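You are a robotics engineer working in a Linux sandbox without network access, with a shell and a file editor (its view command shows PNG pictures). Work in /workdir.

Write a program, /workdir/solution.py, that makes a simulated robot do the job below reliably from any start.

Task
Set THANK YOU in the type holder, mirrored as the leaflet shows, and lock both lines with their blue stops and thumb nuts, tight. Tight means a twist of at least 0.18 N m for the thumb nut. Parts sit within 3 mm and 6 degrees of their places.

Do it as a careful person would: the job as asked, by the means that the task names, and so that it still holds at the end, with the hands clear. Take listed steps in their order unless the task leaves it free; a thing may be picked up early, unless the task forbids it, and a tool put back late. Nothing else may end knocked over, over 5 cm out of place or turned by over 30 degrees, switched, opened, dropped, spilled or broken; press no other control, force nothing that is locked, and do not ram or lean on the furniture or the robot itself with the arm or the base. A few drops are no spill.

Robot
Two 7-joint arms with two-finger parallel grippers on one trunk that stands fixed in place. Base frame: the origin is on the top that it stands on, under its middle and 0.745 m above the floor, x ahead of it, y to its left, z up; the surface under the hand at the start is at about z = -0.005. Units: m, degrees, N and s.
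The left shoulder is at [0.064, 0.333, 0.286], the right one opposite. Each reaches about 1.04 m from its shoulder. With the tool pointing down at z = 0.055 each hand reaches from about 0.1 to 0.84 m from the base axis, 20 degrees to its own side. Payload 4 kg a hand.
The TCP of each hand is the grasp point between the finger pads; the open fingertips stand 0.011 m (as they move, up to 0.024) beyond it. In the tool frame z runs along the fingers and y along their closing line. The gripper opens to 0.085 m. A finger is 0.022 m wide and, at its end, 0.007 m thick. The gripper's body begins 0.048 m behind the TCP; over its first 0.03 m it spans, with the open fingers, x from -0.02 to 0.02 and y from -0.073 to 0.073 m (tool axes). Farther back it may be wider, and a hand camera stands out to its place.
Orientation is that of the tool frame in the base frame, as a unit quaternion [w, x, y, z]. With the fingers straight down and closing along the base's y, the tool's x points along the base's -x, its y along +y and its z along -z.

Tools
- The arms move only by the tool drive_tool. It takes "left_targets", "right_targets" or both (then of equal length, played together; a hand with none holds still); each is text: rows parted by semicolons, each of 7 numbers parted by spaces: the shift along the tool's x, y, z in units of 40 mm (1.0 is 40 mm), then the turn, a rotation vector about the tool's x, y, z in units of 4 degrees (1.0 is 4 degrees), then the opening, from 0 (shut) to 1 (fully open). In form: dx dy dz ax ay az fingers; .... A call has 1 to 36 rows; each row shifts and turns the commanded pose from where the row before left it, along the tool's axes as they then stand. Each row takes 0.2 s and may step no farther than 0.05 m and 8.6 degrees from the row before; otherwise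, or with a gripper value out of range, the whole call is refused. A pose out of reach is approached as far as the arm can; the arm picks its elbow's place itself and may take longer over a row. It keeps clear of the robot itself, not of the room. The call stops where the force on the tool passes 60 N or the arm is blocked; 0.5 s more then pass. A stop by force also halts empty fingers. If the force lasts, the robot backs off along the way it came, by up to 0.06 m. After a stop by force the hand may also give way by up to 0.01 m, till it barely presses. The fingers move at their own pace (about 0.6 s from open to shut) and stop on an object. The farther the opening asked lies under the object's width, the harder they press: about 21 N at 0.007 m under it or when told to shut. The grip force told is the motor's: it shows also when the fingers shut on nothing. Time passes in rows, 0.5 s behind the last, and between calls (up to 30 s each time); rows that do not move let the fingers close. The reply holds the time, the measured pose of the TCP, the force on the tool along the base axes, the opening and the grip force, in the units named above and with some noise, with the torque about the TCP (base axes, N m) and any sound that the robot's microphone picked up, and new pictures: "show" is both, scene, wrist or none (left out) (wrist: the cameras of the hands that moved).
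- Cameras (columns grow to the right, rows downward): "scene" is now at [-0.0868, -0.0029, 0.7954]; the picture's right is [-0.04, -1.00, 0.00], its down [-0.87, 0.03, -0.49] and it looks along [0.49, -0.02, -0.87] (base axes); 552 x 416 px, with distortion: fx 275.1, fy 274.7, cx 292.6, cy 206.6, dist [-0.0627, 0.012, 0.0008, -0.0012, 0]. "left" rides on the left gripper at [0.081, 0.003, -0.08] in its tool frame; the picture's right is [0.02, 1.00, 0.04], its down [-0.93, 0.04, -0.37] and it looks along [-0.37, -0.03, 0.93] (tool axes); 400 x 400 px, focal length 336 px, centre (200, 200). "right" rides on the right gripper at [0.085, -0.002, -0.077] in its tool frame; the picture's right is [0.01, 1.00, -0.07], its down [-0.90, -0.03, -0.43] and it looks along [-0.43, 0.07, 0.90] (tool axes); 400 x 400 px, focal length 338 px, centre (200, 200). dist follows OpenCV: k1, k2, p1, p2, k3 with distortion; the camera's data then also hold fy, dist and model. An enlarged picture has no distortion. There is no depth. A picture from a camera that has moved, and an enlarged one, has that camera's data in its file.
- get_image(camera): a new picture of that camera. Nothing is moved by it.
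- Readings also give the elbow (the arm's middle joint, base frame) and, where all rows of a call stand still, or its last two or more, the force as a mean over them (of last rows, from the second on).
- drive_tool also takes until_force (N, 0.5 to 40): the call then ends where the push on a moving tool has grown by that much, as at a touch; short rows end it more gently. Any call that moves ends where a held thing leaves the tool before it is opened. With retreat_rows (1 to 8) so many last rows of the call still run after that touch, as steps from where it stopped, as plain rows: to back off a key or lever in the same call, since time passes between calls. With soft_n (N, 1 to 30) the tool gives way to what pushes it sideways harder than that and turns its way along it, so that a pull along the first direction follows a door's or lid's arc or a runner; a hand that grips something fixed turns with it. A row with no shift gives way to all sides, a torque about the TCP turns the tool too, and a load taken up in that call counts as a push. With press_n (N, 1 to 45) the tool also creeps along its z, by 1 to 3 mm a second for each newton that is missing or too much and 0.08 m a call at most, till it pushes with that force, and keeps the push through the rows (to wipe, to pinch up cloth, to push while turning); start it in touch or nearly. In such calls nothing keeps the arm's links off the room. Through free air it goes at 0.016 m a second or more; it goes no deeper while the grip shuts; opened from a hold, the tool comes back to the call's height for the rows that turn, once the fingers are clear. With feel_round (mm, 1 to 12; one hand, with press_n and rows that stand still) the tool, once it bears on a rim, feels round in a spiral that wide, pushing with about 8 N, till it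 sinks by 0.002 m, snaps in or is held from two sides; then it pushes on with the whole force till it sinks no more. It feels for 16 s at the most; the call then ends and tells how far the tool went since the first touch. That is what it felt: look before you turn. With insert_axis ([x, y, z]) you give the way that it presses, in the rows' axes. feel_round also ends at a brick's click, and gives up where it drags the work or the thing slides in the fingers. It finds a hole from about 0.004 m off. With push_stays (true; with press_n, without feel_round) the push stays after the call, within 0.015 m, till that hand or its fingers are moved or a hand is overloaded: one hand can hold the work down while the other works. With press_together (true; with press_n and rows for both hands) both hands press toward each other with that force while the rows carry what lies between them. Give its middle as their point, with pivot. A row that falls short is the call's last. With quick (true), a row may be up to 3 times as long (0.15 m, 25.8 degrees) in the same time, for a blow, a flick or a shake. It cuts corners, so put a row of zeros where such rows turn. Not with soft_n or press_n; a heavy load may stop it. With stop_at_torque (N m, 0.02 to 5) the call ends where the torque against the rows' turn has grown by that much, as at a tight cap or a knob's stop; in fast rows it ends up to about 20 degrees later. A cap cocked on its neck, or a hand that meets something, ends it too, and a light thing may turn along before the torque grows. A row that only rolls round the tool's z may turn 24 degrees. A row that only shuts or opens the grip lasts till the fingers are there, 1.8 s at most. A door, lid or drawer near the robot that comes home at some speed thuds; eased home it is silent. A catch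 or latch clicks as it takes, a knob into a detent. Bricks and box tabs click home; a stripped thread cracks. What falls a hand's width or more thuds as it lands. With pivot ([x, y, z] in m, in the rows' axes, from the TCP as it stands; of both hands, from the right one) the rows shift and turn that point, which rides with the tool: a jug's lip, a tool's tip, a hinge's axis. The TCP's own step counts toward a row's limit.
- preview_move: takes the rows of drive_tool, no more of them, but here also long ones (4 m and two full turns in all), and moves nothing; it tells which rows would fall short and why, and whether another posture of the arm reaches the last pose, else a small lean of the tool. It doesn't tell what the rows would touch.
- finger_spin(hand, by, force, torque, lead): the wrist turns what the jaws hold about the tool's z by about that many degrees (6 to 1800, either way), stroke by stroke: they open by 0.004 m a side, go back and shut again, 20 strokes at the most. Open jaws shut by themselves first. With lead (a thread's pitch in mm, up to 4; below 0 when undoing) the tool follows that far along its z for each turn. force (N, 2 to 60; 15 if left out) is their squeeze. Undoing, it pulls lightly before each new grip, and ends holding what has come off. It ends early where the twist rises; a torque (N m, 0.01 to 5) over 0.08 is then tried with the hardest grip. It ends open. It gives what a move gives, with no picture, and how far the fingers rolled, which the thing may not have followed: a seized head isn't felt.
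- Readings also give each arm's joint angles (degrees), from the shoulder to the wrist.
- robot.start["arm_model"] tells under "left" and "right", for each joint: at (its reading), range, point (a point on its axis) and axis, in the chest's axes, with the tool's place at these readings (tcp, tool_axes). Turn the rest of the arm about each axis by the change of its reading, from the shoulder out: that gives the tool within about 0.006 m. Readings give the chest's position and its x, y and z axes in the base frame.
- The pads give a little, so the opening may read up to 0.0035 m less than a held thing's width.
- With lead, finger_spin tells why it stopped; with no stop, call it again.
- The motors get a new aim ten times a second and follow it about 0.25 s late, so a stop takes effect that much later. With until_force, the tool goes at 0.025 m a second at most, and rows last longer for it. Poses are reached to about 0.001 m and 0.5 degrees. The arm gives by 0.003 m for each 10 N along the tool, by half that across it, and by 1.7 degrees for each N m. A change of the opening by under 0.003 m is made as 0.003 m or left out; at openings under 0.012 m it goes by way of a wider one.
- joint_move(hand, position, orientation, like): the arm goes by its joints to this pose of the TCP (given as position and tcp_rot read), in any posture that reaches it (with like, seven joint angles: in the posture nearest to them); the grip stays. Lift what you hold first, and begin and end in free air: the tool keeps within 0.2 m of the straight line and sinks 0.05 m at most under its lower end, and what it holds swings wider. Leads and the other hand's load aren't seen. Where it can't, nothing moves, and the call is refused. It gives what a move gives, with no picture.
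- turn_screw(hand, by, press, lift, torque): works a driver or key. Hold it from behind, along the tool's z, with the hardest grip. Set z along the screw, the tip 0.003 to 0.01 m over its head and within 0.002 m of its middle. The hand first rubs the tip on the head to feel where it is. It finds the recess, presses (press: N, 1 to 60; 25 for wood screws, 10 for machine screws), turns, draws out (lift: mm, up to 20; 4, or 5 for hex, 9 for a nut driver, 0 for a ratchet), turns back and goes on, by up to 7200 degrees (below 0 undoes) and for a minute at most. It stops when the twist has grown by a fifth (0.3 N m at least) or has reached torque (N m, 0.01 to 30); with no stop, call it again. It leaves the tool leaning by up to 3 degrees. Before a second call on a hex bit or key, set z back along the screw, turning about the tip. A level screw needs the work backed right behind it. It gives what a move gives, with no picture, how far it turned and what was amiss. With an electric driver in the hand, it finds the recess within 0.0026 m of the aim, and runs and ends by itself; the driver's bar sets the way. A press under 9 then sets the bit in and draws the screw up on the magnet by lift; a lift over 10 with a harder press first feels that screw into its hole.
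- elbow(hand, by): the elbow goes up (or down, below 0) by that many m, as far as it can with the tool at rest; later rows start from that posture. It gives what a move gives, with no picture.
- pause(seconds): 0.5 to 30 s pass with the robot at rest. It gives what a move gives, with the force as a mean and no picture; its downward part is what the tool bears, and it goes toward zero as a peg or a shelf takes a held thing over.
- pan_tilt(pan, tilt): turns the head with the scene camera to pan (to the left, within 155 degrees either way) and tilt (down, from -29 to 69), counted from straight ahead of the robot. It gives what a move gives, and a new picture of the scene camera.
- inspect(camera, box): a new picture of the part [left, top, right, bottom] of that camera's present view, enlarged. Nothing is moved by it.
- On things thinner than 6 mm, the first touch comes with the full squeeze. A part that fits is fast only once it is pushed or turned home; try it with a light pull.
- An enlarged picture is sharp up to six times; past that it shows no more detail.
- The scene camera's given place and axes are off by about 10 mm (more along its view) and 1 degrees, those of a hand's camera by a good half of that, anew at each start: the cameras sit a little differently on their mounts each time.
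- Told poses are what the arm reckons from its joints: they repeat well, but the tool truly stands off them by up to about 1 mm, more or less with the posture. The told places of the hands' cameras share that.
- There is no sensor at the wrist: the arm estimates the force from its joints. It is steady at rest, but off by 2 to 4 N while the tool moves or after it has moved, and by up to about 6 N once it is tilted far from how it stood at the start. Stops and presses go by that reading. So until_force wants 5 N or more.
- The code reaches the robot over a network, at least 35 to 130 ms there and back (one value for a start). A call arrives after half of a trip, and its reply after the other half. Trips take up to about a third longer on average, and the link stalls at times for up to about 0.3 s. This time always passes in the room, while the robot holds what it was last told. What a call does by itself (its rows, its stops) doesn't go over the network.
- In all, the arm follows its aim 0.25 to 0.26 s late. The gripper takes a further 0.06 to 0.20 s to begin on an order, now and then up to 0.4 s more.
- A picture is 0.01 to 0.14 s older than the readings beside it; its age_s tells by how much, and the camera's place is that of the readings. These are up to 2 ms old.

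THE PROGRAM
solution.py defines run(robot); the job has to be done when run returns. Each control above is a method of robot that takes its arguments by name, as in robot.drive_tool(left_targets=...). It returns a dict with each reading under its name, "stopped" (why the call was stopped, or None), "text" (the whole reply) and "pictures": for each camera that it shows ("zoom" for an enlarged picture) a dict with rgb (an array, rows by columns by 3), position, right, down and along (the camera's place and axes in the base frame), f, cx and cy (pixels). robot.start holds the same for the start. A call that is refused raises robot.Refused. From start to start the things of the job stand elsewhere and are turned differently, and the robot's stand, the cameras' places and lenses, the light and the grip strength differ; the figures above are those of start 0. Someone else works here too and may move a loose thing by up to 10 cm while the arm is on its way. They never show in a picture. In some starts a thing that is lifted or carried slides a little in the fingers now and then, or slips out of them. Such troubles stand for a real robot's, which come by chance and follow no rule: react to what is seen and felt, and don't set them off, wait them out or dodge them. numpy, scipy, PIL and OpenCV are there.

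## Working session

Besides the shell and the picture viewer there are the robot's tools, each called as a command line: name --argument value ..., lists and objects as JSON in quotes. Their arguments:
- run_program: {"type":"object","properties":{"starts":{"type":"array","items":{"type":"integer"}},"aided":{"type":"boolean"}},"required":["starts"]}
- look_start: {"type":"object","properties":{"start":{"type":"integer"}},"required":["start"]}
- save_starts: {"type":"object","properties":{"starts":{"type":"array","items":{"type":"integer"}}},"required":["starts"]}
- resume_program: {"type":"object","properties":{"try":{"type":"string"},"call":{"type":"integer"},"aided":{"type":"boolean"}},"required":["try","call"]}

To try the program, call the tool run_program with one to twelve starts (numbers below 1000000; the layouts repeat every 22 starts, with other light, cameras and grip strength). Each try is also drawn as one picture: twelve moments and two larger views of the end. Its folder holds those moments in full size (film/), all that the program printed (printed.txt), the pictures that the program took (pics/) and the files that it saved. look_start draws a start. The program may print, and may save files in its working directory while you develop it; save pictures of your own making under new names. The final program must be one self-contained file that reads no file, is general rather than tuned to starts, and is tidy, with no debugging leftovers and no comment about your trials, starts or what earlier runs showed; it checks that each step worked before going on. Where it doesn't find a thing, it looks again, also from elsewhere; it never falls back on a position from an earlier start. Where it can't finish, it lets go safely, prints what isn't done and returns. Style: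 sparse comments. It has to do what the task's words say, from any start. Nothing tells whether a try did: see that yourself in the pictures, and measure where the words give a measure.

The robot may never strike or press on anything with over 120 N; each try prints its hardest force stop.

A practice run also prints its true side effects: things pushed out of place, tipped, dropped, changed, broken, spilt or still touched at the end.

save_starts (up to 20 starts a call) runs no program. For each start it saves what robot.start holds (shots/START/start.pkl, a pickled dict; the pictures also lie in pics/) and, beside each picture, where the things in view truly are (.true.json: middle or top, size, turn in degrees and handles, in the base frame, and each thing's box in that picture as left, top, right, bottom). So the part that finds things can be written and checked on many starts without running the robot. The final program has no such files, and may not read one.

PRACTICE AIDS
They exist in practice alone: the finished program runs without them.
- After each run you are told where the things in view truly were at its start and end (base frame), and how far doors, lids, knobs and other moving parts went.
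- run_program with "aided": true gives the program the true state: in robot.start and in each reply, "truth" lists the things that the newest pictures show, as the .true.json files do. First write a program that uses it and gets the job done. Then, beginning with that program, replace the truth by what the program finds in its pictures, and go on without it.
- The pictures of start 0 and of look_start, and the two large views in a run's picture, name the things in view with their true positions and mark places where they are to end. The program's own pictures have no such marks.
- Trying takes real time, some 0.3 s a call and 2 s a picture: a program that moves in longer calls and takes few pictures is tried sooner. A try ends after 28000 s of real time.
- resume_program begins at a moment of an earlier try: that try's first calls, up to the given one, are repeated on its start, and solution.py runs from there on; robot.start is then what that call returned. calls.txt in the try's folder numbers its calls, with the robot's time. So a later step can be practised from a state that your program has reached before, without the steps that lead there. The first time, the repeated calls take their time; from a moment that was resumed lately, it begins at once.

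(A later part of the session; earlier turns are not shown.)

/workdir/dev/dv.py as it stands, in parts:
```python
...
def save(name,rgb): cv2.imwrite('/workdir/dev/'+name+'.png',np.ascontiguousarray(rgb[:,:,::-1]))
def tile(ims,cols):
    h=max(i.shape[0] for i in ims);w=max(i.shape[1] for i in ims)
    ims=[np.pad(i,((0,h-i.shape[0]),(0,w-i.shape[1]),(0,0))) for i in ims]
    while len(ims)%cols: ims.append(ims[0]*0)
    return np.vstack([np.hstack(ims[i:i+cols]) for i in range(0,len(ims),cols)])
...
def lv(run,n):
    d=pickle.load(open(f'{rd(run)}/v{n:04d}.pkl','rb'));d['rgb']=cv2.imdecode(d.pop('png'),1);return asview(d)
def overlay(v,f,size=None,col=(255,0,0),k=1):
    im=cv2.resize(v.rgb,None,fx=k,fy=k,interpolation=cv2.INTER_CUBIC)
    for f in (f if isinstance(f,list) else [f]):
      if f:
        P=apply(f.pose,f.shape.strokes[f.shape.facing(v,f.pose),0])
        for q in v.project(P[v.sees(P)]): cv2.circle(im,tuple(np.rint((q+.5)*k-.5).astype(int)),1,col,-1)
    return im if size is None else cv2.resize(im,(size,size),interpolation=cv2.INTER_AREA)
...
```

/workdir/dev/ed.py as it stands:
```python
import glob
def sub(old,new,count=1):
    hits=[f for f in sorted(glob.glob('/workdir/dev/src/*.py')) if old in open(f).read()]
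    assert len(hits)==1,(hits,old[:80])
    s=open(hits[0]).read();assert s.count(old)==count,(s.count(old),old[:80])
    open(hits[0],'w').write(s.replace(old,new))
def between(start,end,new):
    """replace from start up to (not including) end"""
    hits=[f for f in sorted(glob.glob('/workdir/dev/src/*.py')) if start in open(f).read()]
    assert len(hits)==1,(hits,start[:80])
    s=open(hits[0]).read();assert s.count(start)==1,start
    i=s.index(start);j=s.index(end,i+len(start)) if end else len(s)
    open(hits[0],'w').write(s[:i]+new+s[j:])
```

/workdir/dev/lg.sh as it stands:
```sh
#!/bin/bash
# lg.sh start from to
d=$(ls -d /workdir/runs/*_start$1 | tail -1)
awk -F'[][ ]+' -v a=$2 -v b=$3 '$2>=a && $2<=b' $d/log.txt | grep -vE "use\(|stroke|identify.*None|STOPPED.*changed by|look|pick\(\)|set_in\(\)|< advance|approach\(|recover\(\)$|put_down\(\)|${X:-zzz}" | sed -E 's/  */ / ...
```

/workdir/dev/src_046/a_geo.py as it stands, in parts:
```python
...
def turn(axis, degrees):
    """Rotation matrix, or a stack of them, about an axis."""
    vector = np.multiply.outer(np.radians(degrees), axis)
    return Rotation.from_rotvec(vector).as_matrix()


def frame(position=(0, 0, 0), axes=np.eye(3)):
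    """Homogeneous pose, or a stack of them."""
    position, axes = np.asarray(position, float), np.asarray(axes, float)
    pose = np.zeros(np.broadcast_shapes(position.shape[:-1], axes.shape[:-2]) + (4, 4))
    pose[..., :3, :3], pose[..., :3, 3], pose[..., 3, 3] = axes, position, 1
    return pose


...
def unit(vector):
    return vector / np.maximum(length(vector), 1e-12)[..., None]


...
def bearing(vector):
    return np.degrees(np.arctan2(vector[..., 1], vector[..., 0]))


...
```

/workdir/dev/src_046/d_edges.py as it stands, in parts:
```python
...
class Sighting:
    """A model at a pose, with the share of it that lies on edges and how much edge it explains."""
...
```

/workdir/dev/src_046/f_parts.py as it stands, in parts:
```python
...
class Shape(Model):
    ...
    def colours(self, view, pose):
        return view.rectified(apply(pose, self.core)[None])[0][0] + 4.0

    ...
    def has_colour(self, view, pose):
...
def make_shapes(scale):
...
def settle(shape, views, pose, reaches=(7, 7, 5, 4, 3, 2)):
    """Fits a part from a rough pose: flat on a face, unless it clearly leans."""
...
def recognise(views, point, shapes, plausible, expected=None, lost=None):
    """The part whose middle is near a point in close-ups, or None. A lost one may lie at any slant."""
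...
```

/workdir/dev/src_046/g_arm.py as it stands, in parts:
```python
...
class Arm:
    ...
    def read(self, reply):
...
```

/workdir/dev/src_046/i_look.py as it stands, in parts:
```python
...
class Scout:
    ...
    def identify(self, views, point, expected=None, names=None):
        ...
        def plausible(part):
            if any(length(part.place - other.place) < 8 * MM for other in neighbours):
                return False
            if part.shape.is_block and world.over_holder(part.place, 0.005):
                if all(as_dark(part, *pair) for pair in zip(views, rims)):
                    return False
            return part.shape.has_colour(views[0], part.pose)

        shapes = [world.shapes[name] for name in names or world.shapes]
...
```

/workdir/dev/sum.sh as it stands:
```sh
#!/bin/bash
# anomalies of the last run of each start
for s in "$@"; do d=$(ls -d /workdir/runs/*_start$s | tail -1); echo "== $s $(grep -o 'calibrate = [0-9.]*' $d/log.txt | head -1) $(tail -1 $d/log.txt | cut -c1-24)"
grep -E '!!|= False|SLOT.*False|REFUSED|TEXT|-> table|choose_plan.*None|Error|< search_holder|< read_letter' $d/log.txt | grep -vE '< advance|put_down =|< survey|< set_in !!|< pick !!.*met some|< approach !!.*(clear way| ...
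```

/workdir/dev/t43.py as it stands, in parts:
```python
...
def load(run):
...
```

run_program --starts '[50,72,116,77,60,44]'

```text
start 50: the program ran to its end; ended at 2115 s after 936 calls; force stops 0; side effects: none; picture: runs/047_start50/film.png
truly, at the start (base frame, m): letter t type middle [0.264, 0.387, 0.005], turned -84.0 degrees; letter h type middle [0.073, 0.607, 0.005], turned -67.0 degrees; letter a type middle [0.023, 0.544, 0.005], turned -83.0 degrees; letter k type middle [0.314, 0.314, 0.005], turned 16.0 degrees; letter y type middle [0.308, 0.408, 0.005], turned 80.0 degrees; letter o type middle [0.292, 0.591, 0.005], turned -58.0 degrees; short spacing block middle [0.251, 0.181, 0.003], turned -116.0 degrees; end stop middle [0.221, -0.146, 0.003], turned 111.0 degrees; long spacing block middle [0.097, 0.101, 0.003], turned 47.0 degrees; end stop middle [0.066, 0.195, 0.003], turned 166.0 degrees; thumb nut middle [0.313, 0.019, -0.001], turned -28.0 degrees; thumb nut middle [0.212, 0.097, -0.001], turned 99.0 degrees; type board middle [0.167, 0.498, -0.003], turned 95.0 degrees
truly, at the end (base frame, m): letter t type middle [0.118, 0.309, 0.016], turned 95.0 degrees; letter h type middle [0.119, 0.294, 0.016], turned 95.0 degrees; letter a type middle [0.121, 0.277, 0.016], turned 95.0 degrees; letter n type middle [0.122, 0.26, 0.016], turned -85.0 degrees; letter k type middle [0.123, 0.243, 0.016], turned 95.0 degrees; letter y type middle [0.166, 0.296, 0.016], turned 94.0 degrees; letter o type middle [0.167, 0.279, 0.016], turned 94.0 degrees; letter u type middle [0.169, 0.261, 0.016], turned 94.0 degrees; short spacing block middle [0.117, 0.321, 0.014], turned -85.0 degrees; end stop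 middle [0.171, 0.231, 0.014], turned 94.0 degrees; long spacing block middle [0.164, 0.317, 0.014], turned -85.0 degrees; end stop middle [0.126, 0.212, 0.014], turned 94.0 degrees; thumb nut middle [0.172, 0.219, 0.018], turned 79.0 degrees; thumb nut middle [0.127, 0.201, 0.018], turned 138.0 degrees
THANK YOU is set and both lines are locked.

start 72: the program ran to its end; ended at 2040 s after 916 calls; force stops 0; side effects: none; picture: runs/047_start72/film.png
truly, at the start (base frame, m): letter t type middle [0.264, 0.387, 0.005], turned -84.0 degrees; letter h type middle [0.073, 0.607, 0.005], turned -67.0 degrees; letter a type middle [0.024, 0.544, 0.005], turned -83.0 degrees; letter k type middle [0.314, 0.314, 0.005], turned 16.0 degrees; letter y type middle [0.308, 0.408, 0.005], turned 80.0 degrees; letter o type middle [0.292, 0.591, 0.005], turned -58.0 degrees; short spacing block middle [0.251, 0.181, 0.003], turned -116.0 degrees; end stop middle [0.221, -0.146, 0.003], turned 111.0 degrees; long spacing block middle [0.097, 0.101, 0.003], turned 47.0 degrees; end stop middle [0.067, 0.195, 0.003], turned 166.0 degrees; thumb nut middle [0.313, 0.019, -0.001], turned -28.0 degrees; thumb nut middle [0.212, 0.096, -0.001], turned 99.0 degrees; type board middle [0.167, 0.498, -0.003], turned 95.0 degrees
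truly, at the end (base frame, m): letter t type middle [0.118, 0.309, 0.016], turned 95.0 degrees; letter h type middle [0.119, 0.294, 0.016], turned 95.0 degrees; letter a type middle [0.121, 0.277, 0.016], turned 95.0 degrees; letter n type middle [0.122, 0.259, 0.016], turned -85.0 degrees; letter k type middle [0.124, 0.243, 0.016], turned 95.0 degrees; letter y type middle [0.166, 0.296, 0.016], turned 95.0 degrees; letter o type middle [0.167, 0.279, 0.016], turned 95.0 degrees; letter u type middle [0.169, 0.261, 0.016], turned 95.0 degrees; short spacing block middle [0.117, 0.321, 0.014], turned 95.0 degrees; end stop middle [0.171, 0.231, 0.014], turned 94.0 degrees; long spacing block middle [0.164, 0.317, 0.014], turned -85.0 degrees; end stop middle [0.126, 0.212, 0.014], turned 95.0 degrees; thumb nut middle [0.172, 0.219, 0.018], turned 76.0 degrees; thumb nut middle [0.127, 0.201, 0.018], turned 140.0 degrees
THANK YOU is set and both lines are locked.

start 116: the program ran to its end; ended at 947 s after 361 calls; force stops 0; side effects: none; picture: runs/047_start116/film.png
truly, at the start (base frame, m): letter t type middle [0.264, 0.387, 0.005], turned -84.0 degrees; letter h type middle [0.073, 0.607, 0.005], turned -67.0 degrees; letter a type middle [0.024, 0.544, 0.005], turned -83.0 degrees; letter k type middle [0.314, 0.314, 0.005], turned 16.0 degrees; letter y type middle [0.308, 0.408, 0.005], turned 80.0 degrees; letter o type middle [0.292, 0.591, 0.005], turned -58.0 degrees; short spacing block middle [0.251, 0.181, 0.003], turned -116.0 degrees; end stop middle [0.221, -0.146, 0.003], turned 111.0 degrees; long spacing block middle [0.097, 0.101, 0.003], turned 47.0 degrees; end stop middle [0.067, 0.195, 0.003],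 turned 166.0 degrees; thumb nut middle [0.313, 0.019, -0.001], turned -28.0 degrees; thumb nut middle [0.212, 0.096, -0.001], turned 99.0 degrees; type board middle [0.167, 0.498, -0.003], turned 95.0 degrees
truly, at the end (base frame, m): letter t type middle [0.338, 0.149, 0.005], turned -40.0 degrees; letter h type middle [0.073, 0.607, 0.005], turned -67.0 degrees; letter a type middle [0.024, 0.544, 0.005], turned -83.0 degrees; letter k type middle [0.314, 0.314, 0.005], turned 16.0 degrees; letter y type middle [0.308, 0.408, 0.005], turned 80.0 degrees; letter o type middle [0.292, 0.591, 0.005], turned -58.0 degrees; letter u type middle [0.337, 0.148, 0.026], turned 60.0 degrees; short spacing block middle [0.124, 0.247, 0.014], turned -85.0 degrees; end stop middle [0.221, -0.146, 0.003], turned 111.0 degrees; long spacing block middle [0.164, 0.317, 0.014], turned -85.0 degrees; end stop middle [0.067, 0.195, 0.003], turned 166.0 degrees; thumb nut middle [0.313, 0.019, -0.001], turned -28.0 degrees; thumb nut middle [0.212, 0.096, -0.001], turned 99.0 degrees
Stopped because no T was found. Not done: the T of line 1 is not set; the H of line 1 is not set; the A of line 1 is not set; the N of line 1 is not set; the K of line 1 is not set; the Y of line 2 is not set; the O of line 2 is not set; the U of line 2 is not set; the stop of line 1 is not set; the stop of line 2 is not set; the nut of line 1 is not set; the nut of line 2 is not set.

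start 77: the program ran to its end; ended at 2427 s after 1061 calls; force stops 0; side effects: none; picture: runs/047_start77/film.png
truly, at the start (base frame, m): letter t type middle [0.422, -0.593, 0.012], turned 81.0 degrees; letter h type middle [0.5, -0.541, 0.004], turned 106.0 degrees; letter a type middle [0.386, -0.79, 0.004], turned -1.0 degrees; letter n type middle [0.318, -0.304, 0.004], turned -174.0 degrees; letter k type middle [0.274, -0.706, 0.004], turned 75.0 degrees; letter y type middle [0.218, -0.542, 0.004], turned 5.0 degrees; letter o type middle [0.318, -0.36, 0.004], turned 73.0 degrees; letter u type middle [0.189, -0.611, 0.004], turned 49.0 degrees; short spacing block middle [0.026, -0.264, 0.002], turned 59.0 degrees; end stop middle [0.132, -0.278, 0.002], turned -125.0 degrees; end stop middle [0.052, -0.423, 0.002], turned 165.0 degrees; thumb nut middle [0.27, -0.242, -0.001], turned 82.0 degrees; thumb nut middle [0.127, -0.537, -0.001], turned 53.0 degrees; leaflet middle [0.487, -0.284, 0.134], turned -56.0 degrees; type board middle [0.379, -0.58, -0.003], turned -59.0 degrees
truly, at the end (base frame, m): letter t type middle [0.298, -0.428, 0.016], turned -51.0 degrees; letter h type middle [0.288, -0.416, 0.016], turned 129.0 degrees; letter a type middle [0.277, -0.403, 0.016], turned -51.0 degrees; letter n type middle [0.266, -0.389, 0.016], turned -51.0 degrees; letter k type middle [0.256, -0.376, 0.016], turned -51.0 degrees; letter y type middle [0.251, -0.444, 0.016], turned -51.0 degrees; letter o type middle [0.24, -0.43, 0.016], turned -51.0 degrees; letter u type middle [0.229, -0.417, 0.016], turned -51.0 degrees; short spacing block middle [0.306, -0.437, 0.014], turned -51.0 degrees; end stop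 middle [0.236, -0.352, 0.014], turned -52.0 degrees; long spacing block middle [0.265, -0.46, 0.014], turned 129.0 degrees; end stop middle [0.209, -0.393, 0.014], turned -52.0 degrees; thumb nut middle [0.202, -0.384, 0.018], turned 163.0 degrees; thumb nut middle [0.229, -0.343, 0.018], turned -71.0 degrees; type board middle [0.379, -0.58, -0.003], turned -59.0 degrees
THANK YOU is set and both lines are locked.

start 60: the program ran to its end; ended at 1732 s after 795 calls; force stops 0; side effects: none; picture: runs/047_start60/film.png
truly, at the start (base frame, m): letter t type middle [0.327, -0.504, 0.007], turned -140.0 degrees; letter h type middle [0.58, -0.624, 0.007], turned -28.0 degrees; letter a type middle [0.253, -0.462, 0.007], turned -118.0 degrees; letter n type middle [0.325, -0.451, 0.007], turned -68.0 degrees; letter k type middle [0.399, -0.612, 0.007], turned 172.0 degrees; letter y type middle [0.122, -0.233, 0.007], turned -28.0 degrees; letter o type middle [0.54, -0.445, 0.014], turned -93.0 degrees; letter u type middle [0.399, -0.667, 0.007], turned 148.0 degrees; short spacing block middle [0.206, -0.329, 0.005], turned 33.0 degrees; end stop middle [0.024, -0.246, 0.005], turned -121.0 degrees; long spacing block middle [0.355, -0.237, 0.005], turned -71.0 degrees; end stop middle [0.17, -0.372, 0.005], turned 156.0 degrees; thumb nut middle [0.205, -0.146, 0.001], turned 47.0 degrees; leaflet middle [0.519, -0.123, 0.12], turned -37.0 degrees; type board middle [0.492, -0.487, 0.0], turned -38.0 degrees
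truly, at the end (base frame, m): letter t type middle [0.362, -0.333, 0.018], turned -42.0 degrees; letter h type middle [0.351, -0.323, 0.018], turned -42.0 degrees; letter a type middle [0.339, -0.312, 0.018], turned -42.0 degrees; letter n type middle [0.327, -0.301, 0.018], turned -42.0 degrees; letter k type middle [0.315, -0.291, 0.018], turned -42.0 degrees; letter y type middle [0.321, -0.355, 0.018], turned -42.0 degrees; letter o type middle [0.308, -0.344, 0.018], turned -42.0 degrees; letter u type middle [0.296, -0.333, 0.018], turned -42.0 degrees; short spacing block middle [0.37, -0.341, 0.016], turned 138.0 degrees; end stop middle [0.274, -0.313, 0.016], turned -43.0 degrees; long spacing block middle [0.336, -0.368, 0.016], turned -42.0 degrees; end stop middle [0.293, -0.271, 0.016], turned -43.0 degrees; thumb nut middle [0.266, -0.306, 0.02], turned 139.0 degrees; thumb nut middle [0.285, -0.263, 0.02], turned 101.0 degrees; leaflet middle [0.519, -0.123, 0.12], turned -37.0 degrees
THANK YOU is set and both lines are locked.

start 44: the program ran to its end; ended at 1423 s after 656 calls; force stops 0; side effects: none; picture: runs/047_start44/film.png
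truly, at the start (base frame, m): letter t type middle [0.449, 0.152, 0.015], turned 76.0 degrees; letter h type middle [0.363, 0.185, 0.007], turned -166.0 degrees; letter a type middle [0.563, -0.002, 0.007], turned 93.0 degrees; letter n type middle [0.625, 0.111, 0.007], turned 153.0 degrees; letter k type middle [0.51, -0.049, 0.007], turned -154.0 degrees; letter y type middle [0.414, -0.128, 0.007], turned -105.0 degrees; letter o type middle [0.45, 0.231, 0.007], turned -159.0 degrees; letter u type middle [0.526, 0.27, 0.007], turned -104.0 degrees; short spacing block middle [0.131, -0.263, 0.004], turned -91.0 degrees; end stop middle [0.206, -0.115, 0.004], turned -133.0 degrees; long spacing block middle [0.3, -0.238, 0.004], turned -107.0 degrees; end stop middle [0.224, 0.013, 0.007], turned 120.0 degrees; thumb nut middle [0.289, 0.127, 0.001], turned -111.0 degrees; thumb nut middle [0.423, -0.073, 0.001], turned 105.0 degrees; leaflet middle [0.295, 0.29, 0.121], turned 39.0 degrees; type board middle [0.527, 0.158, -0.001], turned 31.0 degrees
truly, at the end (base frame, m): letter t type middle [0.378, 0.109, 0.019], turned 39.0 degrees; letter h type middle [0.365, 0.1, 0.019], turned 39.0 degrees; letter a type middle [0.352, 0.088, 0.019], turned 39.0 degrees; letter n type middle [0.337, 0.077, 0.019], turned -141.0 degrees; letter k type middle [0.324, 0.066, 0.019], turned 39.0 degrees; letter y type middle [0.395, 0.061, 0.019], turned 39.0 degrees; letter o type middle [0.381, 0.05, 0.019], turned 39.0 degrees; letter u type middle [0.367, 0.038, 0.019], turned 39.0 degrees; short spacing block middle [0.388, 0.117, 0.016], turned -141.0 degrees; end stop middle [0.341, 0.017, 0.016], turned 38.0 degrees; long spacing block middle [0.412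, 0.075, 0.016], turned 39.0 degrees; end stop middle [0.299, 0.045, 0.016], turned 39.0 degrees; thumb nut middle [0.29, 0.038, 0.021], turned 56.0 degrees; thumb nut middle [0.333, 0.01, 0.021], turned -24.0 degrees; leaflet middle [0.295, 0.29, 0.121], turned 39.0 degrees; type board middle [0.527, 0.158, -0.001], turned 31.0 degrees
THANK YOU is set and both lines are locked.
```

```bash
cd /workdir && N=16 dev/sum.sh 116; a=$(grep -m1 "advance(the T" runs/047_start116/log.txt | cut -c2-5); N=70 W=150 X='travel\(' dev/lg.sh 116 $a 290
```

```text
== 116 calibrate = 0.9477 [ 361    947s] cpu 469.2
[ 132] travel !! there is no clear way
[ 140] < recover = False 
[ 159] choose_plan(the T 1) = <plan right c23 lean10 -> table [0.337 0.148 0.005]> 
[ 179] < approach !! the T is not as it was
[ 190] < read_letter = <U [160.7 414.3 12.8] yaw57.9 tilt180 s0.99 m65 illegible> 
[ 192] < read_letter = <Y [309. 408.3 4.8] yaw80.3 tilt0 s0.94 m94> 
[ 192] choose_plan(the T 1) = <plan right c207 lean130 -> table [0.337 0.148 0.005]> 
[ 203] < put_down !! the right arm fell short
[ 210] < put_down !! the right arm fell short
[ 223] < read_letter = <U [337.5 147. 26.3] yaw59.6 tilt90 s0.91 m79> 
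[ 246] choose_plan(the T 1) = <plan left c52 lean10 -> table [ 0.357 -0.112 0.005]> 
[ 248] travel !! the right arm fell short
[ 248] < use !! the right arm fell short
[ 249] choose_plan(the T 1) = <plan left c52 lean10 -> table [ 0.357 -0.112 0.005]> 
[ 274] < approach !! the T is not as it was
[ 309] < read_letter = <U [338.7 146.4 26.1] yaw59.8 tilt90 s0.92 m91> 
[ 159] SLOT the long of line 2 view159 True [0.03 0.24] dz0.0 a0.1 s0.99 short0.0
[ 159] < set_in = True 
[ 159] advance(the T of line 1)
[ 159] find(T, None) = <T [265.7 387. 4.8] yaw-84.3 tilt0 s0.93 m103> 
[ 159] choose_plan(the T of line 1) = <plan right c23 grip[ 5.1 0. 19.4] lean10 -> table [0.337 0.148 0.005]> 
[ 164] id = <T [264.7 387.6 4.8] yaw-84.3 tilt0 s0.87 m177> 
[ 164] < approach = <T [264.7 387.6 4.8] yaw-84.3 tilt0 s0.93 m103> 
[ 166] reach_in([265.2 382.6 24.1]h95.7l10.0)  at [265.7 382.5 23.9]h96.1l9.9 F[ 0. -0.9 -1.9] open31.7 
[ 168] < pick  at [264.9 382.7 63.7]h96.1l10.0 F[-0.7 1.4 -1. ] open20.5 
[ 170] check_hold() = view170 grip [ 5. 0.3 20.3]h-180.0l9.5 
[ 172] lower([341.1 145.4 25.1]h140.0l9.5, True) = -0.0006103 at [342. 145.8 24.5]h140.2l9.4 F[-1.2 -0.1 0.1] open20.5 
[ 174] < put_down = False 
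[ 174] advance(the T of line 1)
[ 174] find(T, [0.3371 0.1484 0.0048]) = <T [337.1 148.4 4.8] yaw-40.0 tilt0 s0.93 m103> 
[ 174] choose_plan(the T of line 1) = <plan right c85 grip[-13.2 0. 26.2] lean30 -> the T of line 1> 
[ 179] < approach !! the T is not as it was
[ 180] recover()  
[ 180] advance(the T of line 1)
[ 180] find(T, [0.3371 0.1484 0.0048])
[ 180] read_letter()
[ 182] id = <U [161.1 414.6 12.8] yaw-121.8 tilt180 s1.00 m56 illegible> 
[ 185] id = <N [160.8 413.9 12.8] yaw58.9 tilt180 s0.93 m46 illegible> 
[ 187] id = <U [160.8 414.2 12.8] yaw57.8 tilt180 s0.98 m64 illegible> 
[ 190] id = <N [161. 414. 12.8] yaw58.3 tilt180 s0.96 m63 illegible> 
[ 190] < read_letter = <U [160.7 414.3 12.8] yaw57.9 tilt180 s0.99 m65 illegible> 
[ 190] read_letter()
[ 192] id = <Y [309. 408.3 4.8] yaw80.3 tilt0 s0.94 m94> 
[ 192] < read_letter = <Y [309. 408.3 4.8] yaw80.3 tilt0 s0.94 m94> 
[ 192] < find = <U [160.7 414.3 12.8] yaw57.9 tilt180 s0.99 m65 illegible> 
[ 192] choose_plan(the T of line 1) = <plan right c207 grip[ 0. 19.2 -18. ] lean130 -> table [0.337 0.148 0.005]> 
[ 196] id = <U [160.3 414.1 12.8] yaw57.9 tilt180 s1.00 m129 illegible> 
[ 196] < approach = <U [160.3 414.1 12.8] yaw57.9 tilt180 s0.99 m65 illegible> 
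[ 198] reach_in([176.6 403.9 30.8]h147.9l50.0)  at [176.6 403.9 30.5]h147.8l49.7 F[-0.7 -1.7 -2.9] open27.5 
[ 200] < pick  at [176.7 404.1 71. ]h147.8l49.7 F[-2.8 0. -2.7] open16.3 
[ 202] check_hold() = view202 grip [ 0.3 20.5 -18.3]h-90.0l50.4 
[ 203] SHORT [353. 139.5 45.5]h-30.2l39.9 goal [352.8 139. 39.1]h-30.0l39.6 [ 48 61 19 74 -54 77 -39]
[ 203] < put_down !! the right arm fell short
[ 205] SHORT [352.4 138.7 88. ]h-30.5l39.3 goal [353. 139.5 94.4]h-30.2l39.9 [ 48 56 19 74 -52 80 -42]
[ 209] check_hold() = view209 grip [ 0.3 20.4 -18.4]h-90.0l50.4 
[ 210] SHORT [353.2 139.5 45.1]h-29.7l40.1 goal [352.9 138.9 38.9]h-30.0l39.6 [ 48 61 19 73 -54 78 -38]
[ 210] < put_down !! the right arm fell short
[ 212] SHORT [352.7 139.2 87.9]h-30.2l39.9 goal [353.2 139.5 94.4]h-29.7l40.1 [ 48 57 19 73 -52 81 -42]
[ 217] advance(the T of line 1)
[ 217] find(T, [0.3531 0.1392 0. ])
[ 217] survey(., 0.36)
[ 221] id = <H [339.9 146.7 28.3] yaw-120.0 tilt90 s0.96 m55 illegible> 
[ 221] < survey = True 
[ 221] read_letter()
[ 223] id = <U [337.5 147. 26.3] yaw59.6 tilt90 s0.91 m79> 
[ 223] < read_letter = <U [337.5 147. 26.3] yaw59.6 tilt90 s0.91 m79> 
[ 223] survey(., 0.42)
[ 232] id = <Y [308.4 406.1 4.8] yaw80.4 tilt0 s0.97 m120> 
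[ 233] id = <K [313.8 312.3 4.8] yaw15.5 tilt0 s0.99 m118> 
[ 246] id = <T [ 24.8 541.5 4.8] yaw96.8 tilt0 s0.63 m58> 
[ 246] < survey = True 
[ 246] < find = <T [ 24.8 541.5 4.8] yaw96.8 tilt0 s0.63 m58> 
[ 246] choose_plan(the T of line 1) = <plan left c52 grip[ 5.1 0. 19.4] lean10 -> table [ 0.357 -0.112 0.005]> 
[ 248] SHORT [ 224.3 -770. 408.3]h-69.9l8.6 goal [ 220. -768.9 413.2]h-70.2l8.8 [-35 20 56 72 -21 90 17]
[ 248] < use !! the right arm fell short
[ 249] recover()  
[ 249] advance(the T of line 1)
[ 249] find(T, [0.0248 0.5415 0.0048]) = <T [ 24.8 541.5 4.8] yaw96.8 tilt0 s0.63 m58> 
[ 249] choose_plan(the T of line 1) = <plan left c52 grip[ 5.1 0. 19.4] lean10 -> table [ 0.357 -0.112 0.005]> 
[ 251] calibrate()
[ 264] feel_holder([141.2 327.1 11.4]h94.4l0.0)
[ 269] feel([155. 188.5 24.1]h-41.6l28.0) = [155.1 188.5 38.1]h-41.4l28.1 F[ 0. -0.8 0. ] open5.1 
[ 270] < feel_holder = -0.0001407 at [154.9 188.8 104. ]h-41.9l27.9 F[ 0.8 -0.4 -1.7] open5.1 
[ 270] < calibrate = 0.9477 fix[-0.1 -3.4 0.3] [ 0.25 -0.08 0.21] holder [141.2 327.1 11.2]h94.4l0.0 
[ 274] id = <A [ 23.8 544.7 4.8] yaw-83.4 tilt0 s1.00 m218> 
[ 274] < approach !! the T is not as it was
```

```bash
cd /workdir && ls runs/047_start116/v01[7]*.pkl; python3 dev/show.py 4 0.75 116:177,179,202,223; sed -n 20,75p dev/src/f_room.py; grep -n "def recognise" -A62 dev/src/f_parts.py
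```

```text
runs/047_start116/v0170.pkl
runs/047_start116/v0177.pkl
runs/047_start116/v0179.pkl
    return view.at_height(view.eye + view.rays(pixels), point[2])


class TableMap:
    """Where round the holder the table has been seen bare, and where the type board lies."""

    STEP = 0.01

    def __init__(self, centre):
        self.cells = level_grid(centre, 0.66, self.STEP)
        self.range = length(self.cells - centre)
        self.seen, self.bare, self.brown = np.zeros((3, *self.range.shape), bool)

    def update(self, view):
        seen = view.sees(self.cells)
        known = seen & (self.bare if self.bare.any() else abs(self.range - 0.17) < 0.05)
        if known.sum() < 60:
            return
        tones = sample(view.tones(1.5), view.project(self.cells))
        red, green, blue = np.moveaxis(tones - np.median(tones[known], 0), -1, 0)
        plain = (abs(red - green) < 0.05) & (abs(blue - green) < 0.08) & (abs(green) < 0.4)
        self.seen |= seen
        self.bare[seen] = plain[seen]
        self.brown[seen] = ((red - green > 0.08) & (red - blue > 0.1))[seen]

    def surrounds(self, point):
        """Whether bare table has been seen on all sides of a point."""
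        ways = (self.cells - point)[ndimage.binary_opening(self.bare, np.ones((2, 2)))]
        sides = np.sort(bearing(ways[length(ways) < 0.14]))
        return len(sides) > 20 and np.diff(sides, append=sides[0] + 360).max() < 170

    def beyond(self):
        """The cells that have been seen to lie past the table's edges."""
        labels, _ = ndimage.label(ndimage.binary_opening(self.bare, np.ones((2, 2))) | (self.range < 0.06))
        table = np.uint8(labels == labels.flat[self.range.argmin()])
        cv2.fillConvexPoly(table, cv2.convexHull(cv2.findNonZero(table)), 1)
        return self.cells[ndimage.binary_opening(self.seen & ~self.bare & (table == 0), np.ones((3, 3)))]

    def room(self):
        """How far the bare table reaches round each cell."""
        return ndimage.distance_transform_edt(self.bare) * self.STEP

    def board(self):
        patches = ndimage.binary_opening(self.brown & (self.range < 0.5), np.ones((4, 4)))
        labels, count = ndimage.label(patches)
        boxes = []
        for label in range(1, count + 1):
            patch = self.cells[labels == label]
            middle, sides, heading = cv2.minAreaRect(patch[:, :2].astype(np.float32))
            if 0.07 < max(sides) < 0.3:
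                x, y = np.array(sides) / 2 + 2 * MM
                pose = frame([*middle, patch[0, 2]], turn(Z, heading))
                boxes.append(box((-x, x), (-y, y), (0, BOARD_HEIGHT + 1.5 * MM), pose))
        return boxes


140:def recognise(views, point, shapes, plausible, expected=None, lost=None):
141-    """The part whose middle is near a point in close-ups, or None. A lost one may lie at any slant."""
142-    view = views[0]
143-    edges = EdgeMap(view, point, 16 * MM)
144-
145-    def guesses(shape, rest):
146-        repeats = sum(rest[2] @ twin[:3, :3] @ rest[2] > 0.99 for twin in shape.symmetries)
147-        poses = frame(point, turn(Z, np.arange(0, 360 / repeats, 6)) @ rest)
148-        tried = [edges.slide(shape, pose) for pose in poses]
149-        merits = np.array([guess.merit for guess in tried])
150-        peaks = np.flatnonzero(merits >= ndimage.maximum_filter1d(merits, 5, mode="wrap"))
151-        return [tried[k] for k in peaks if plausible(tried[k])]
152-
153-    def fitted(guess, foreseen=False):
154-        part = settle(guess.shape, [view], guess.pose)
155-        if len(views) > 1:
156-            part = replace(settle(guess.shape, views, part.pose), share=part.share)
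157-        part.merit *= (1.1 if foreseen else 1) * (1.12 if part.shape.is_upright(part.pose) else 1)
158-        part.legible = part.shape.colour != "brass" or unit(view.eye - part.place) @ part.pose[:3, 2] > 0.3
159-        if expected:
160-            part.legible |= foreseen and expected.legible
161-            part.merit *= 1 if part.legible or foreseen else 0.85
162-        if part.shape.is_block and not (part.share > 0.72 and part.shape.is_plain(view, part.pose)):
163-            return []
164-        in_sight = view.shows(view.project(part.place), 20) and abs(part.place[2] - point[2]) < 25 * MM
165-        return [part] if in_sight and plausible(part) else []
166-
167-    found = []
168-    if expected:
169-        found = fitted(expected, True) + fitted(edges.slide(expected.shape, expected.pose), True)
170-    upright = [(shape, UPRIGHT) for shape in shapes]
171-    lying = [(shape, rest) for shape in shapes for rest in shape.rests[1:]]
172-    leaning = [(lost, rest) for rest in lost.leanings()] if lost else []
173-    for ways, number, least in ((upright, 6, 0), (lying, 24, 0), (leaning, 20, 0.76)):
174-        best = max(found, key=merit_of, default=None)
175-        if best and best.share > 0.9 and (best.shape.is_upright(best.pose) or not best.shape.is_block):
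176-            break
177-        ranked = sorted((guess for way in ways for guess in guesses(*way)), key=merit_of)
178-        found += [part for guess in ranked[-number:] for part in fitted(guess) if part.share >= least]
179-    best = max(found, key=merit_of, default=None)
180-    return best if best and best.share > 0.62 and best.merit > 24 * len(views) else None
181-
182-
183-def fit_held(shape, view, expected, pads):
184-    """A part between the finger pads: as expected, unless it has clearly slid or swung."""
185-    axes = pads[:3, :3]
186-    firm = shape.fit([view], expected, [0.15, 1, 0.15, 0.1, 0.3, 0.1], axes=axes)
187-    edges, sight = EdgeMap(view, firm.place, 0.012), unit(firm.place - view.eye)
188-    swung = [edges.slide(shape, frame(expected[:3, 3], tilt @ expected[:3, :3]), sight)
189-             for tilt in turn(axes[:, 1], np.arange(-32, 33, 4))]
190-    slid = max((shape.fit([view], guess.pose, [3, 1, 3, 0.1, 5, 0.1], axes=axes)
191-                for guess in [firm, *sorted(swung, key=merit_of)[-4:]]),
192-               key=lambda part: part.merit * (1 - angle_between(part.pose, expected) / 150))
193-    if slid.merit < 1.08 * firm.merit:
194-        return firm
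195-    # One picture tells depth poorly; within that doubt, a short and mostly downward slide is likeliest.
196-    weights = sight * [1, 1, 0.25]
197-    slip = apply(slid.pose @ inverse(expected), pads[:3, 3]) - pads[:3, 3]
198-    depth = np.clip(slip @ weights / (sight @ weights), -4 * MM, 9 * MM)
199-    return replace(slid, pose=shifted(slid.pose, -depth * sight))
200-
201-
202-def mimics(part, known):
```

View /workdir/dev/a.png

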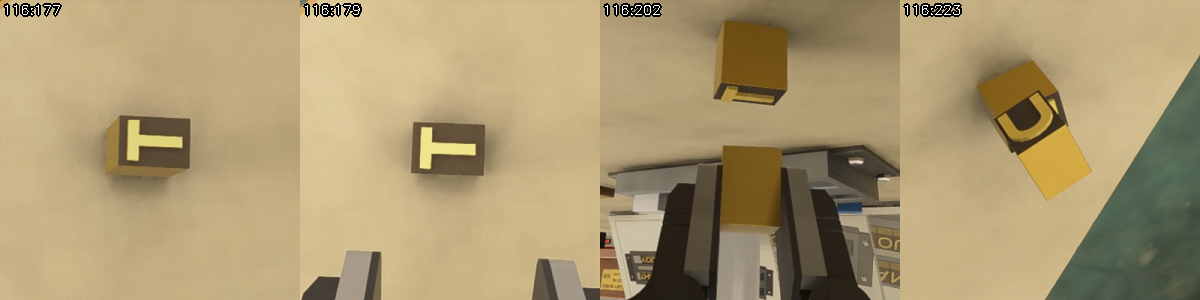

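```bash
cd /workdir && grep -n "def has_colour" -B14 -A24 dev/src/f_parts.py; cat > dev/t48.py <<'EOF'
exec(open('/workdir/dev/dv.py').read())
for run,ns,name,scale,place,yaw in (('116',(179,177),'T',0.9477,[.3371,.1484,.0048],-40),('/workdir/runs/046_start61',(542,540),'U',0.979,[.3109,-.6482,.0033],40),('/workdir/runs/046_start61',(202,200),'T',0.979,[.421,-.758,.0033],0)):
    shapes=make_shapes(scale); vs=[lv(run,n) for n in ns]; place=np.array(place)
    p=recognise(vs,place,list(shapes.values()),lambda p:True)
    print(p and (p.shape.name,p.place,p.share,p.merit,[p.shape.has_colour(v,p.pose) for v in vs]))
EOF
python3 dev/t48.py
```

```text
67-        return view.rectified(apply(pose, self.core)[None])[0][0] + 4.0
68-
69-    def face(self, pose, toward):
70-        """Points on the face that shows best from a direction."""
71-        toward = toward @ pose[:3, :3]
72-        axis = np.argmax(abs(toward) / self.half)
73-        return apply(pose, np.roll(level_grid(np.sign(toward[axis]) * Z, 0.7, 0.1), axis + 1, -1) * self.half)
74-
75-    def is_plain(self, view, pose):
76-        """Whether the face that shows best is free of print."""
77-        face = self.face(pose, view.eye - pose[:3, 3])
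78-        tone = sample(view.tones(0.9), view.project(face)).mean(-1)
79-        return np.mean(abs(tone - ndimage.median_filter(tone, 7)) * view.sees(face)) < 0.035
80-
81:    def has_colour(self, view, pose):
82-        red, _, blue = self.colours(view, pose).T
83-        warmth = np.log(red / blue)
84-        if self.colour == "blue":
85-            return np.median(warmth) < -0.35
86-        if self.colour == "brass":
87-            return np.percentile(warmth, 85) > 0.55
88-        return -0.3 < np.percentile(warmth, 25) < 0.5
89-
90-
91-def make_shapes(scale):
92-    def block(width, height):
93-        x, z = width / 2, height / 2
94-        return prism([(-x, -z), (x, -z), (x, z), (-x, z)]), [box((-x, x), across, (-z, z))]
95-
96-    across, shapes = (-BODY_DEPTH / 2, BODY_DEPTH / 2), []
97-    for name, (width, text) in LETTERS.items():
98-        glyph = [np.array([[*point.split(","), TYPE_HEIGHT / 2 + RELIEF] for point in line.split()], float)
99-                 for line in text.split(";")]
100-        glyph += [line[::-1] * [-1, 1, 1] for line in glyph if line[0, 0] == 0]
101-        edges, boxes = block(width, TYPE_HEIGHT)
102-        turns = turn(Z, [0, 180] if name in "HNO" else [0])
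103-        rests = [UPRIGHT, *ON_A_SIDE[:4 // len(turns)], turn(X, 180)]
104-        shapes.append(Shape(name, "brass", {0: edges, -1: glyph}, boxes, rests, turns, scale))
105-    for name, width in BLOCK_WIDTHS.items():
('T', array([0.3396, 0.1487, 0.0037]), np.float64(0.9671614957052647), np.float64(144.59789323881205), [np.False_, np.True_])
('U', array([ 0.3139, -0.6468,  0.0028]), np.float64(0.9802067606875318), np.float64(211.30922981669573), [np.True_, np.True_])
('T', array([ 0.4247, -0.7559,  0.0016]), np.float64(0.9970508780297804), np.float64(192.43774543880835), [np.True_, np.True_])
```

```bash
cd /workdir && cat > dev/t48.py <<'EOF'
exec(open('/workdir/dev/dv.py').read())
ims=[]
for run,ns,name,scale,place,yaw in (('116',(179,177),'T',0.9477,[.3371,.1484,.0048],-40),('/workdir/runs/046_start61',(542,540),'U',0.979,[.3109,-.6482,.0033],40),('/workdir/runs/046_start61',(527,525),'U',0.979,[.1813,-.2218,.0033],-159.4)):
    shapes=make_shapes(scale); vs=[lv(run,n) for n in ns]; place=np.array(place)
    e=Sighting(shapes[name],frame(place,turn(Z,yaw)),100,0.9)
    p=recognise(vs,place,list(shapes.values()),lambda p:True,e)
    r,_,b=p.shape.colours(vs[0],p.pose).T
    print(p and (p.shape.name,p.place,bearing(p.pose[:,0]),p.share,p.merit,np.percentile(np.log(r/b),[15,50,85])),[unit(v.eye-place) for v in vs])
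    ims+=[overlay(v,p,300) for v in vs]
ims+=[cv2.resize(lv('/workdir/runs/046_start61',n).rgb,(300,300)) for n in (534,202)]
save('a',tile(ims,4))
EOF
python3 dev/t48.py; grep -E "^\[ *(542|202) " runs/046_start61/log.txt | cut -c1-250; grep -n "class Sighting" -A22 dev/src/*.py | cut -d- -f3-; sed -n 52,67p dev/src/f_parts.py
```

```text
('T', array([0.3396, 0.1487, 0.0037]), np.float64(-40.11332398789643), np.float64(0.9664093762495102), np.float64(159.9807051346708), array([0.4818, 0.5122, 0.529 ])) [array([0.0035, 0.0354, 0.9994]), array([0.0271, 0.2764, 0.9607])]
[ 202    406s]     identify([view202, view200], [ 0.4209 -0.7582  0.0033]) = None  (4.5s)
[ 202    406s]   < approach !! Setback the T is not as it was
[ 202    406s] < advance !! Setback the T is not as it was
[ 542   1215s]         identify([view542, view540], [ 0.3109 -0.6482  0.0033]) = None  (4.7s)
[ 542   1215s]       < approach !! Setback the U is not as it was
[ 542   1215s]     < advance !! Setback the U is not as it was
dev/src/d_edges.py:95:class Sighting:
    """A model at a pose, with the share of it that lies on edges and how much edge it explains."""

    shape: Model
    pose: np.ndarray
    share: float = 1.0
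    merit: float = 0.0
    legible: bool = True
    circled: bool = False
    cramped: bool = False
    relays: int = 0

    @property
    def place(self):
        return self.pose[:3, 3]


def merit_of(sighting):
    return sighting.merit


class EdgeMap:
    """How clear an edge of each direction is at each pixel, for searching round a point."""

    def is_upright(self, pose):
        return np.max(self.symmetries[:, :3, 2] @ pose[2, :3]) > 0.99

    def leanings(self):
        """How it can stand on an edge, propped on something."""
        turns = [tilt @ rest for rest in self.rests
                 for axis in (X, Y) for tilt in turn(axis, [-45, -30, -15, 15, 30, 45])]
        ups = [max(map(tuple, np.round(axes[2] @ self.symmetries[:, :3, :3], 2))) for axes in turns]
        return dict(zip(ups, turns)).values()

    def foot(self, pose):
        return apply(pose, self.hull)[..., 2].min(-1)

    def colours(self, view, pose):
        return view.rectified(apply(pose, self.core)[None])[0][0] + 4.0Traceback (most recent call last):
  File "/workdir/dev/t48.py", line 7, in <module>
    r,_,b=p.shape.colours(vs[0],p.pose).T
          ^^^^^^^
AttributeError: 'NoneType' object has no attribute 'shape'
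```

View /workdir/dev/a.png

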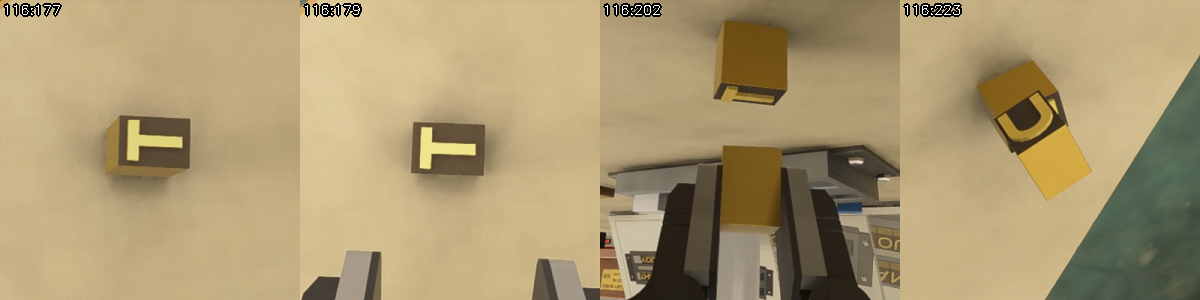

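```bash
cd /workdir && cat > dev/e.py <<'EOF'
from ed import *
sub("""            part = replace(settle(guess.shape, views, part.pose), share=part.share)
""", """            joint = settle(guess.shape, views, part.pose)
            part = replace(joint, share=max(part.share, joint.share))
""")
sub("""            return np.percentile(warmth, 85) > 0.55
""", """            sides_show = unit(view.eye - pose[:3, 3]) @ pose[:3, 2] < 0.95
            return np.percentile(warmth, 85) > (0.55 if sides_show else 0.38)
""")
sub("""            return part.shape.has_colour(views[0], part.pose)
""", """            return any(part.shape.has_colour(view, part.pose) for view in views)
""")
EOF
python3 dev/e.py; python3 dev/t48.py
```

```text
('T', array([0.3396, 0.1487, 0.0037]), np.float64(-40.11332398789643), np.float64(0.9664093762495102), np.float64(159.9807051346708), array([0.4818, 0.5122, 0.529 ])) [array([0.0035, 0.0354, 0.9994]), array([0.0271, 0.2764, 0.9607])]
('U', array([ 0.3139, -0.6468,  0.0028]), np.float64(39.85716601887178), np.float64(0.9479351544756498), np.float64(232.6947187441499), array([0.325 , 0.8152, 1.0997])) [array([0.3563, 0.2497, 0.9004]), array([0.1734, 0.096 , 0.9802])]
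('U', array([ 0.1832, -0.2201,  0.0022]), np.float64(-159.50655025262978), np.float64(0.7699977388222171), np.float64(178.03824754535475), array([-1.0818,  0.3429,  0.8688])) [array([0.6863, 0.2158, 0.6946]), array([0.5013, 0.1432, 0.8533])]
```

View /workdir/dev/a.png

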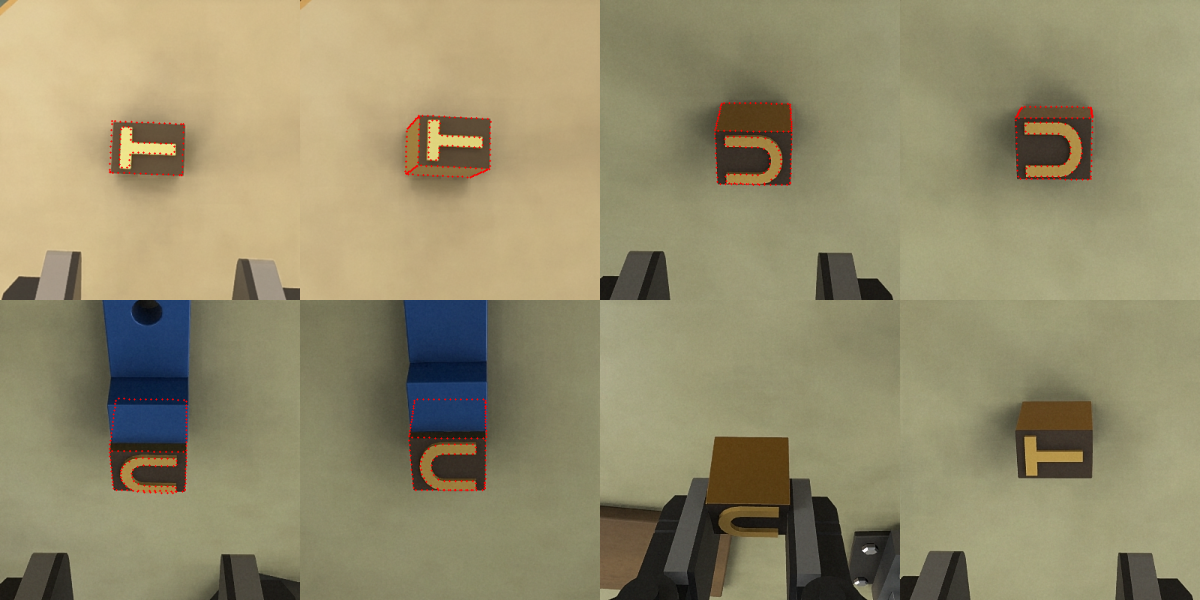

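```bash
cd /workdir && sed -n 1,36p dev/src/e_holder.py; grep -n "^TYPE_HEIGHT\|^BOARD_HEIGHT\|BOARD_HEIGHT =\|TYPE_HEIGHT,.*=\|BLOCK_HEIGHT.*=.*[0-9]$" dev/src/*.py; ls runs/047_start50 | grep -v pkl; ls shots | tr '\n' ' '; python3 - <<'EOF'
import json,glob
j=json.load(open(glob.glob('/workdir/shots/6/pics/*scene.true.json')[0])); j=j if isinstance(j,list) else j.get('things',j)
for t in j[:20]: print(t['name'],t['centre'],t['size'])
EOF
```

```text
# ---------------------------------------------------------------- the holder
# Its frame lies on its top, between the channels' closed ends; x points away from the studs
# and y toward the first line. Sizes are nominal, in mm, and are scaled to what is seen.

CHANNEL_Y, CHANNEL_WIDTH, CHANNEL_LENGTH, CHANNEL_DEPTH = (24.5, -24.5), 22.8, 162.7, 7.0
CHAMFER_WIDTH, CHAMFER_DEPTH = 1.0, 1.8
STUD_X, STUD_TOP = (-131.3, -115.9), 12.2
BODY_X, BODY_Y, BODY_HEIGHT = (-171.15, 8.45), (-49.0, 49.0), 18.3
FLANGE_X, FLANGE_Y = (-185.0, 22.0), (-39.0, 39.0)
LABEL_X, LABEL_Y = (-91.85, -9.85), (-5.85, 5.85)
HOLDER_MIDDLE = np.array([-79 * MM, 0, 0])
USUAL_SCALE = 0.97
PAD = np.array([10.7, 0, 5]) * MM


def outline(xs, ys, z, margin=0):
    xs, ys = np.add(xs, (-margin, margin)), np.add(ys, (-margin, margin))
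    return [(xs[i], ys[j], z) for i, j in ((0, 0), (1, 0), (1, 1), (0, 1), (0, 0))]


def holder_model(scale):
    channels = [((-CHANNEL_LENGTH, 0), (y - CHANNEL_WIDTH / 2, y + CHANNEL_WIDTH / 2)) for y in CHANNEL_Y]
    lines = {-1: [outline(*channel, -CHAMFER_DEPTH) for channel in channels],
             0: [outline(*channel, 0, CHAMFER_WIDTH) for channel in channels] + [outline(BODY_X, BODY_Y, 0)],
             1: [outline(LABEL_X, LABEL_Y, 0.2)]}
    inner, outer = channels[0][1] + CHAMFER_WIDTH * np.array([-1, 1])
    walls = [(BODY_X, ys) for ys in ((BODY_Y[0], -outer), (-inner, inner), (outer, BODY_Y[1]))]
    walls += [((BODY_X[0], -CHANNEL_LENGTH - CHAMFER_WIDTH), BODY_Y), ((CHAMFER_WIDTH, BODY_X[1]), BODY_Y)]
    boxes = [box(*wall, (-BODY_HEIGHT, 0)) for wall in walls]
    boxes += [box(FLANGE_X, FLANGE_Y, (-BODY_HEIGHT, -CHANNEL_DEPTH))]
    boxes += [box((x - 3, x + 3), (y - 3, y + 3), (0, STUD_TOP)) for x, y in zip(STUD_X, CHANNEL_Y)]
    return Model(lines, 2.0, scale, boxes)


dev/src/f_parts.py:6:BODY_DEPTH, TYPE_HEIGHT, RELIEF, BLOCK_HEIGHT = 21.5, 22.0, 1.6, 19.0
dev/src/f_room.py:6:BOARD_HEIGHT, TALLEST = 8 * MM, 0.3
calls.txt
film
film.png
log.txt
pics
printed.txt
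solution.py
0 1 10 11 110 111 112 113 114 115 116 117 118 119 12 120 121 122 123 125 126 128 129 13 130 131 14 15 16 17 18 19 2 20 21 22 23 24 25 26 27 28 29 3 30 31 32 33 34 35 36 37 38 39 4 40 41 42 43 44 45 46 47 48 49 5 50 51 52 53 54 55 56 57 58 59 6 60 61 62 63 64 65 66 67 68 69 7 70 71 72 73 74 75 76 77 78 79 8 81 82 83 84 9 letter t type [0.264, 0.387, 0.005] [0.015, 0.021, 0.023]
letter h type [0.073, 0.607, 0.005] [0.016, 0.021, 0.023]
letter a type [0.024, 0.544, 0.005] [0.018, 0.021, 0.023]
letter k type [0.314, 0.314, 0.005] [0.015, 0.021, 0.023]
letter y type [0.308, 0.408, 0.005] [0.017, 0.021, 0.023]
letter o type [0.292, 0.591, 0.005] [0.018, 0.021, 0.023]
short spacing block [0.251, 0.181, 0.003] [0.01, 0.021, 0.018]
end stop [0.221, -0.146, 0.003] [0.045, 0.021, 0.018]
long spacing block [0.097, 0.101, 0.003] [0.025, 0.021, 0.018]
end stop [0.067, 0.195, 0.003] [0.045, 0.021, 0.018]
thumb nut [0.313, 0.019, -0.001] [0.024, 0.023, 0.012]
thumb nut [0.212, 0.096, -0.001] [0.024, 0.023, 0.012]
type board [0.167, 0.498, -0.003] [0.179, 0.121, 0.008]
```

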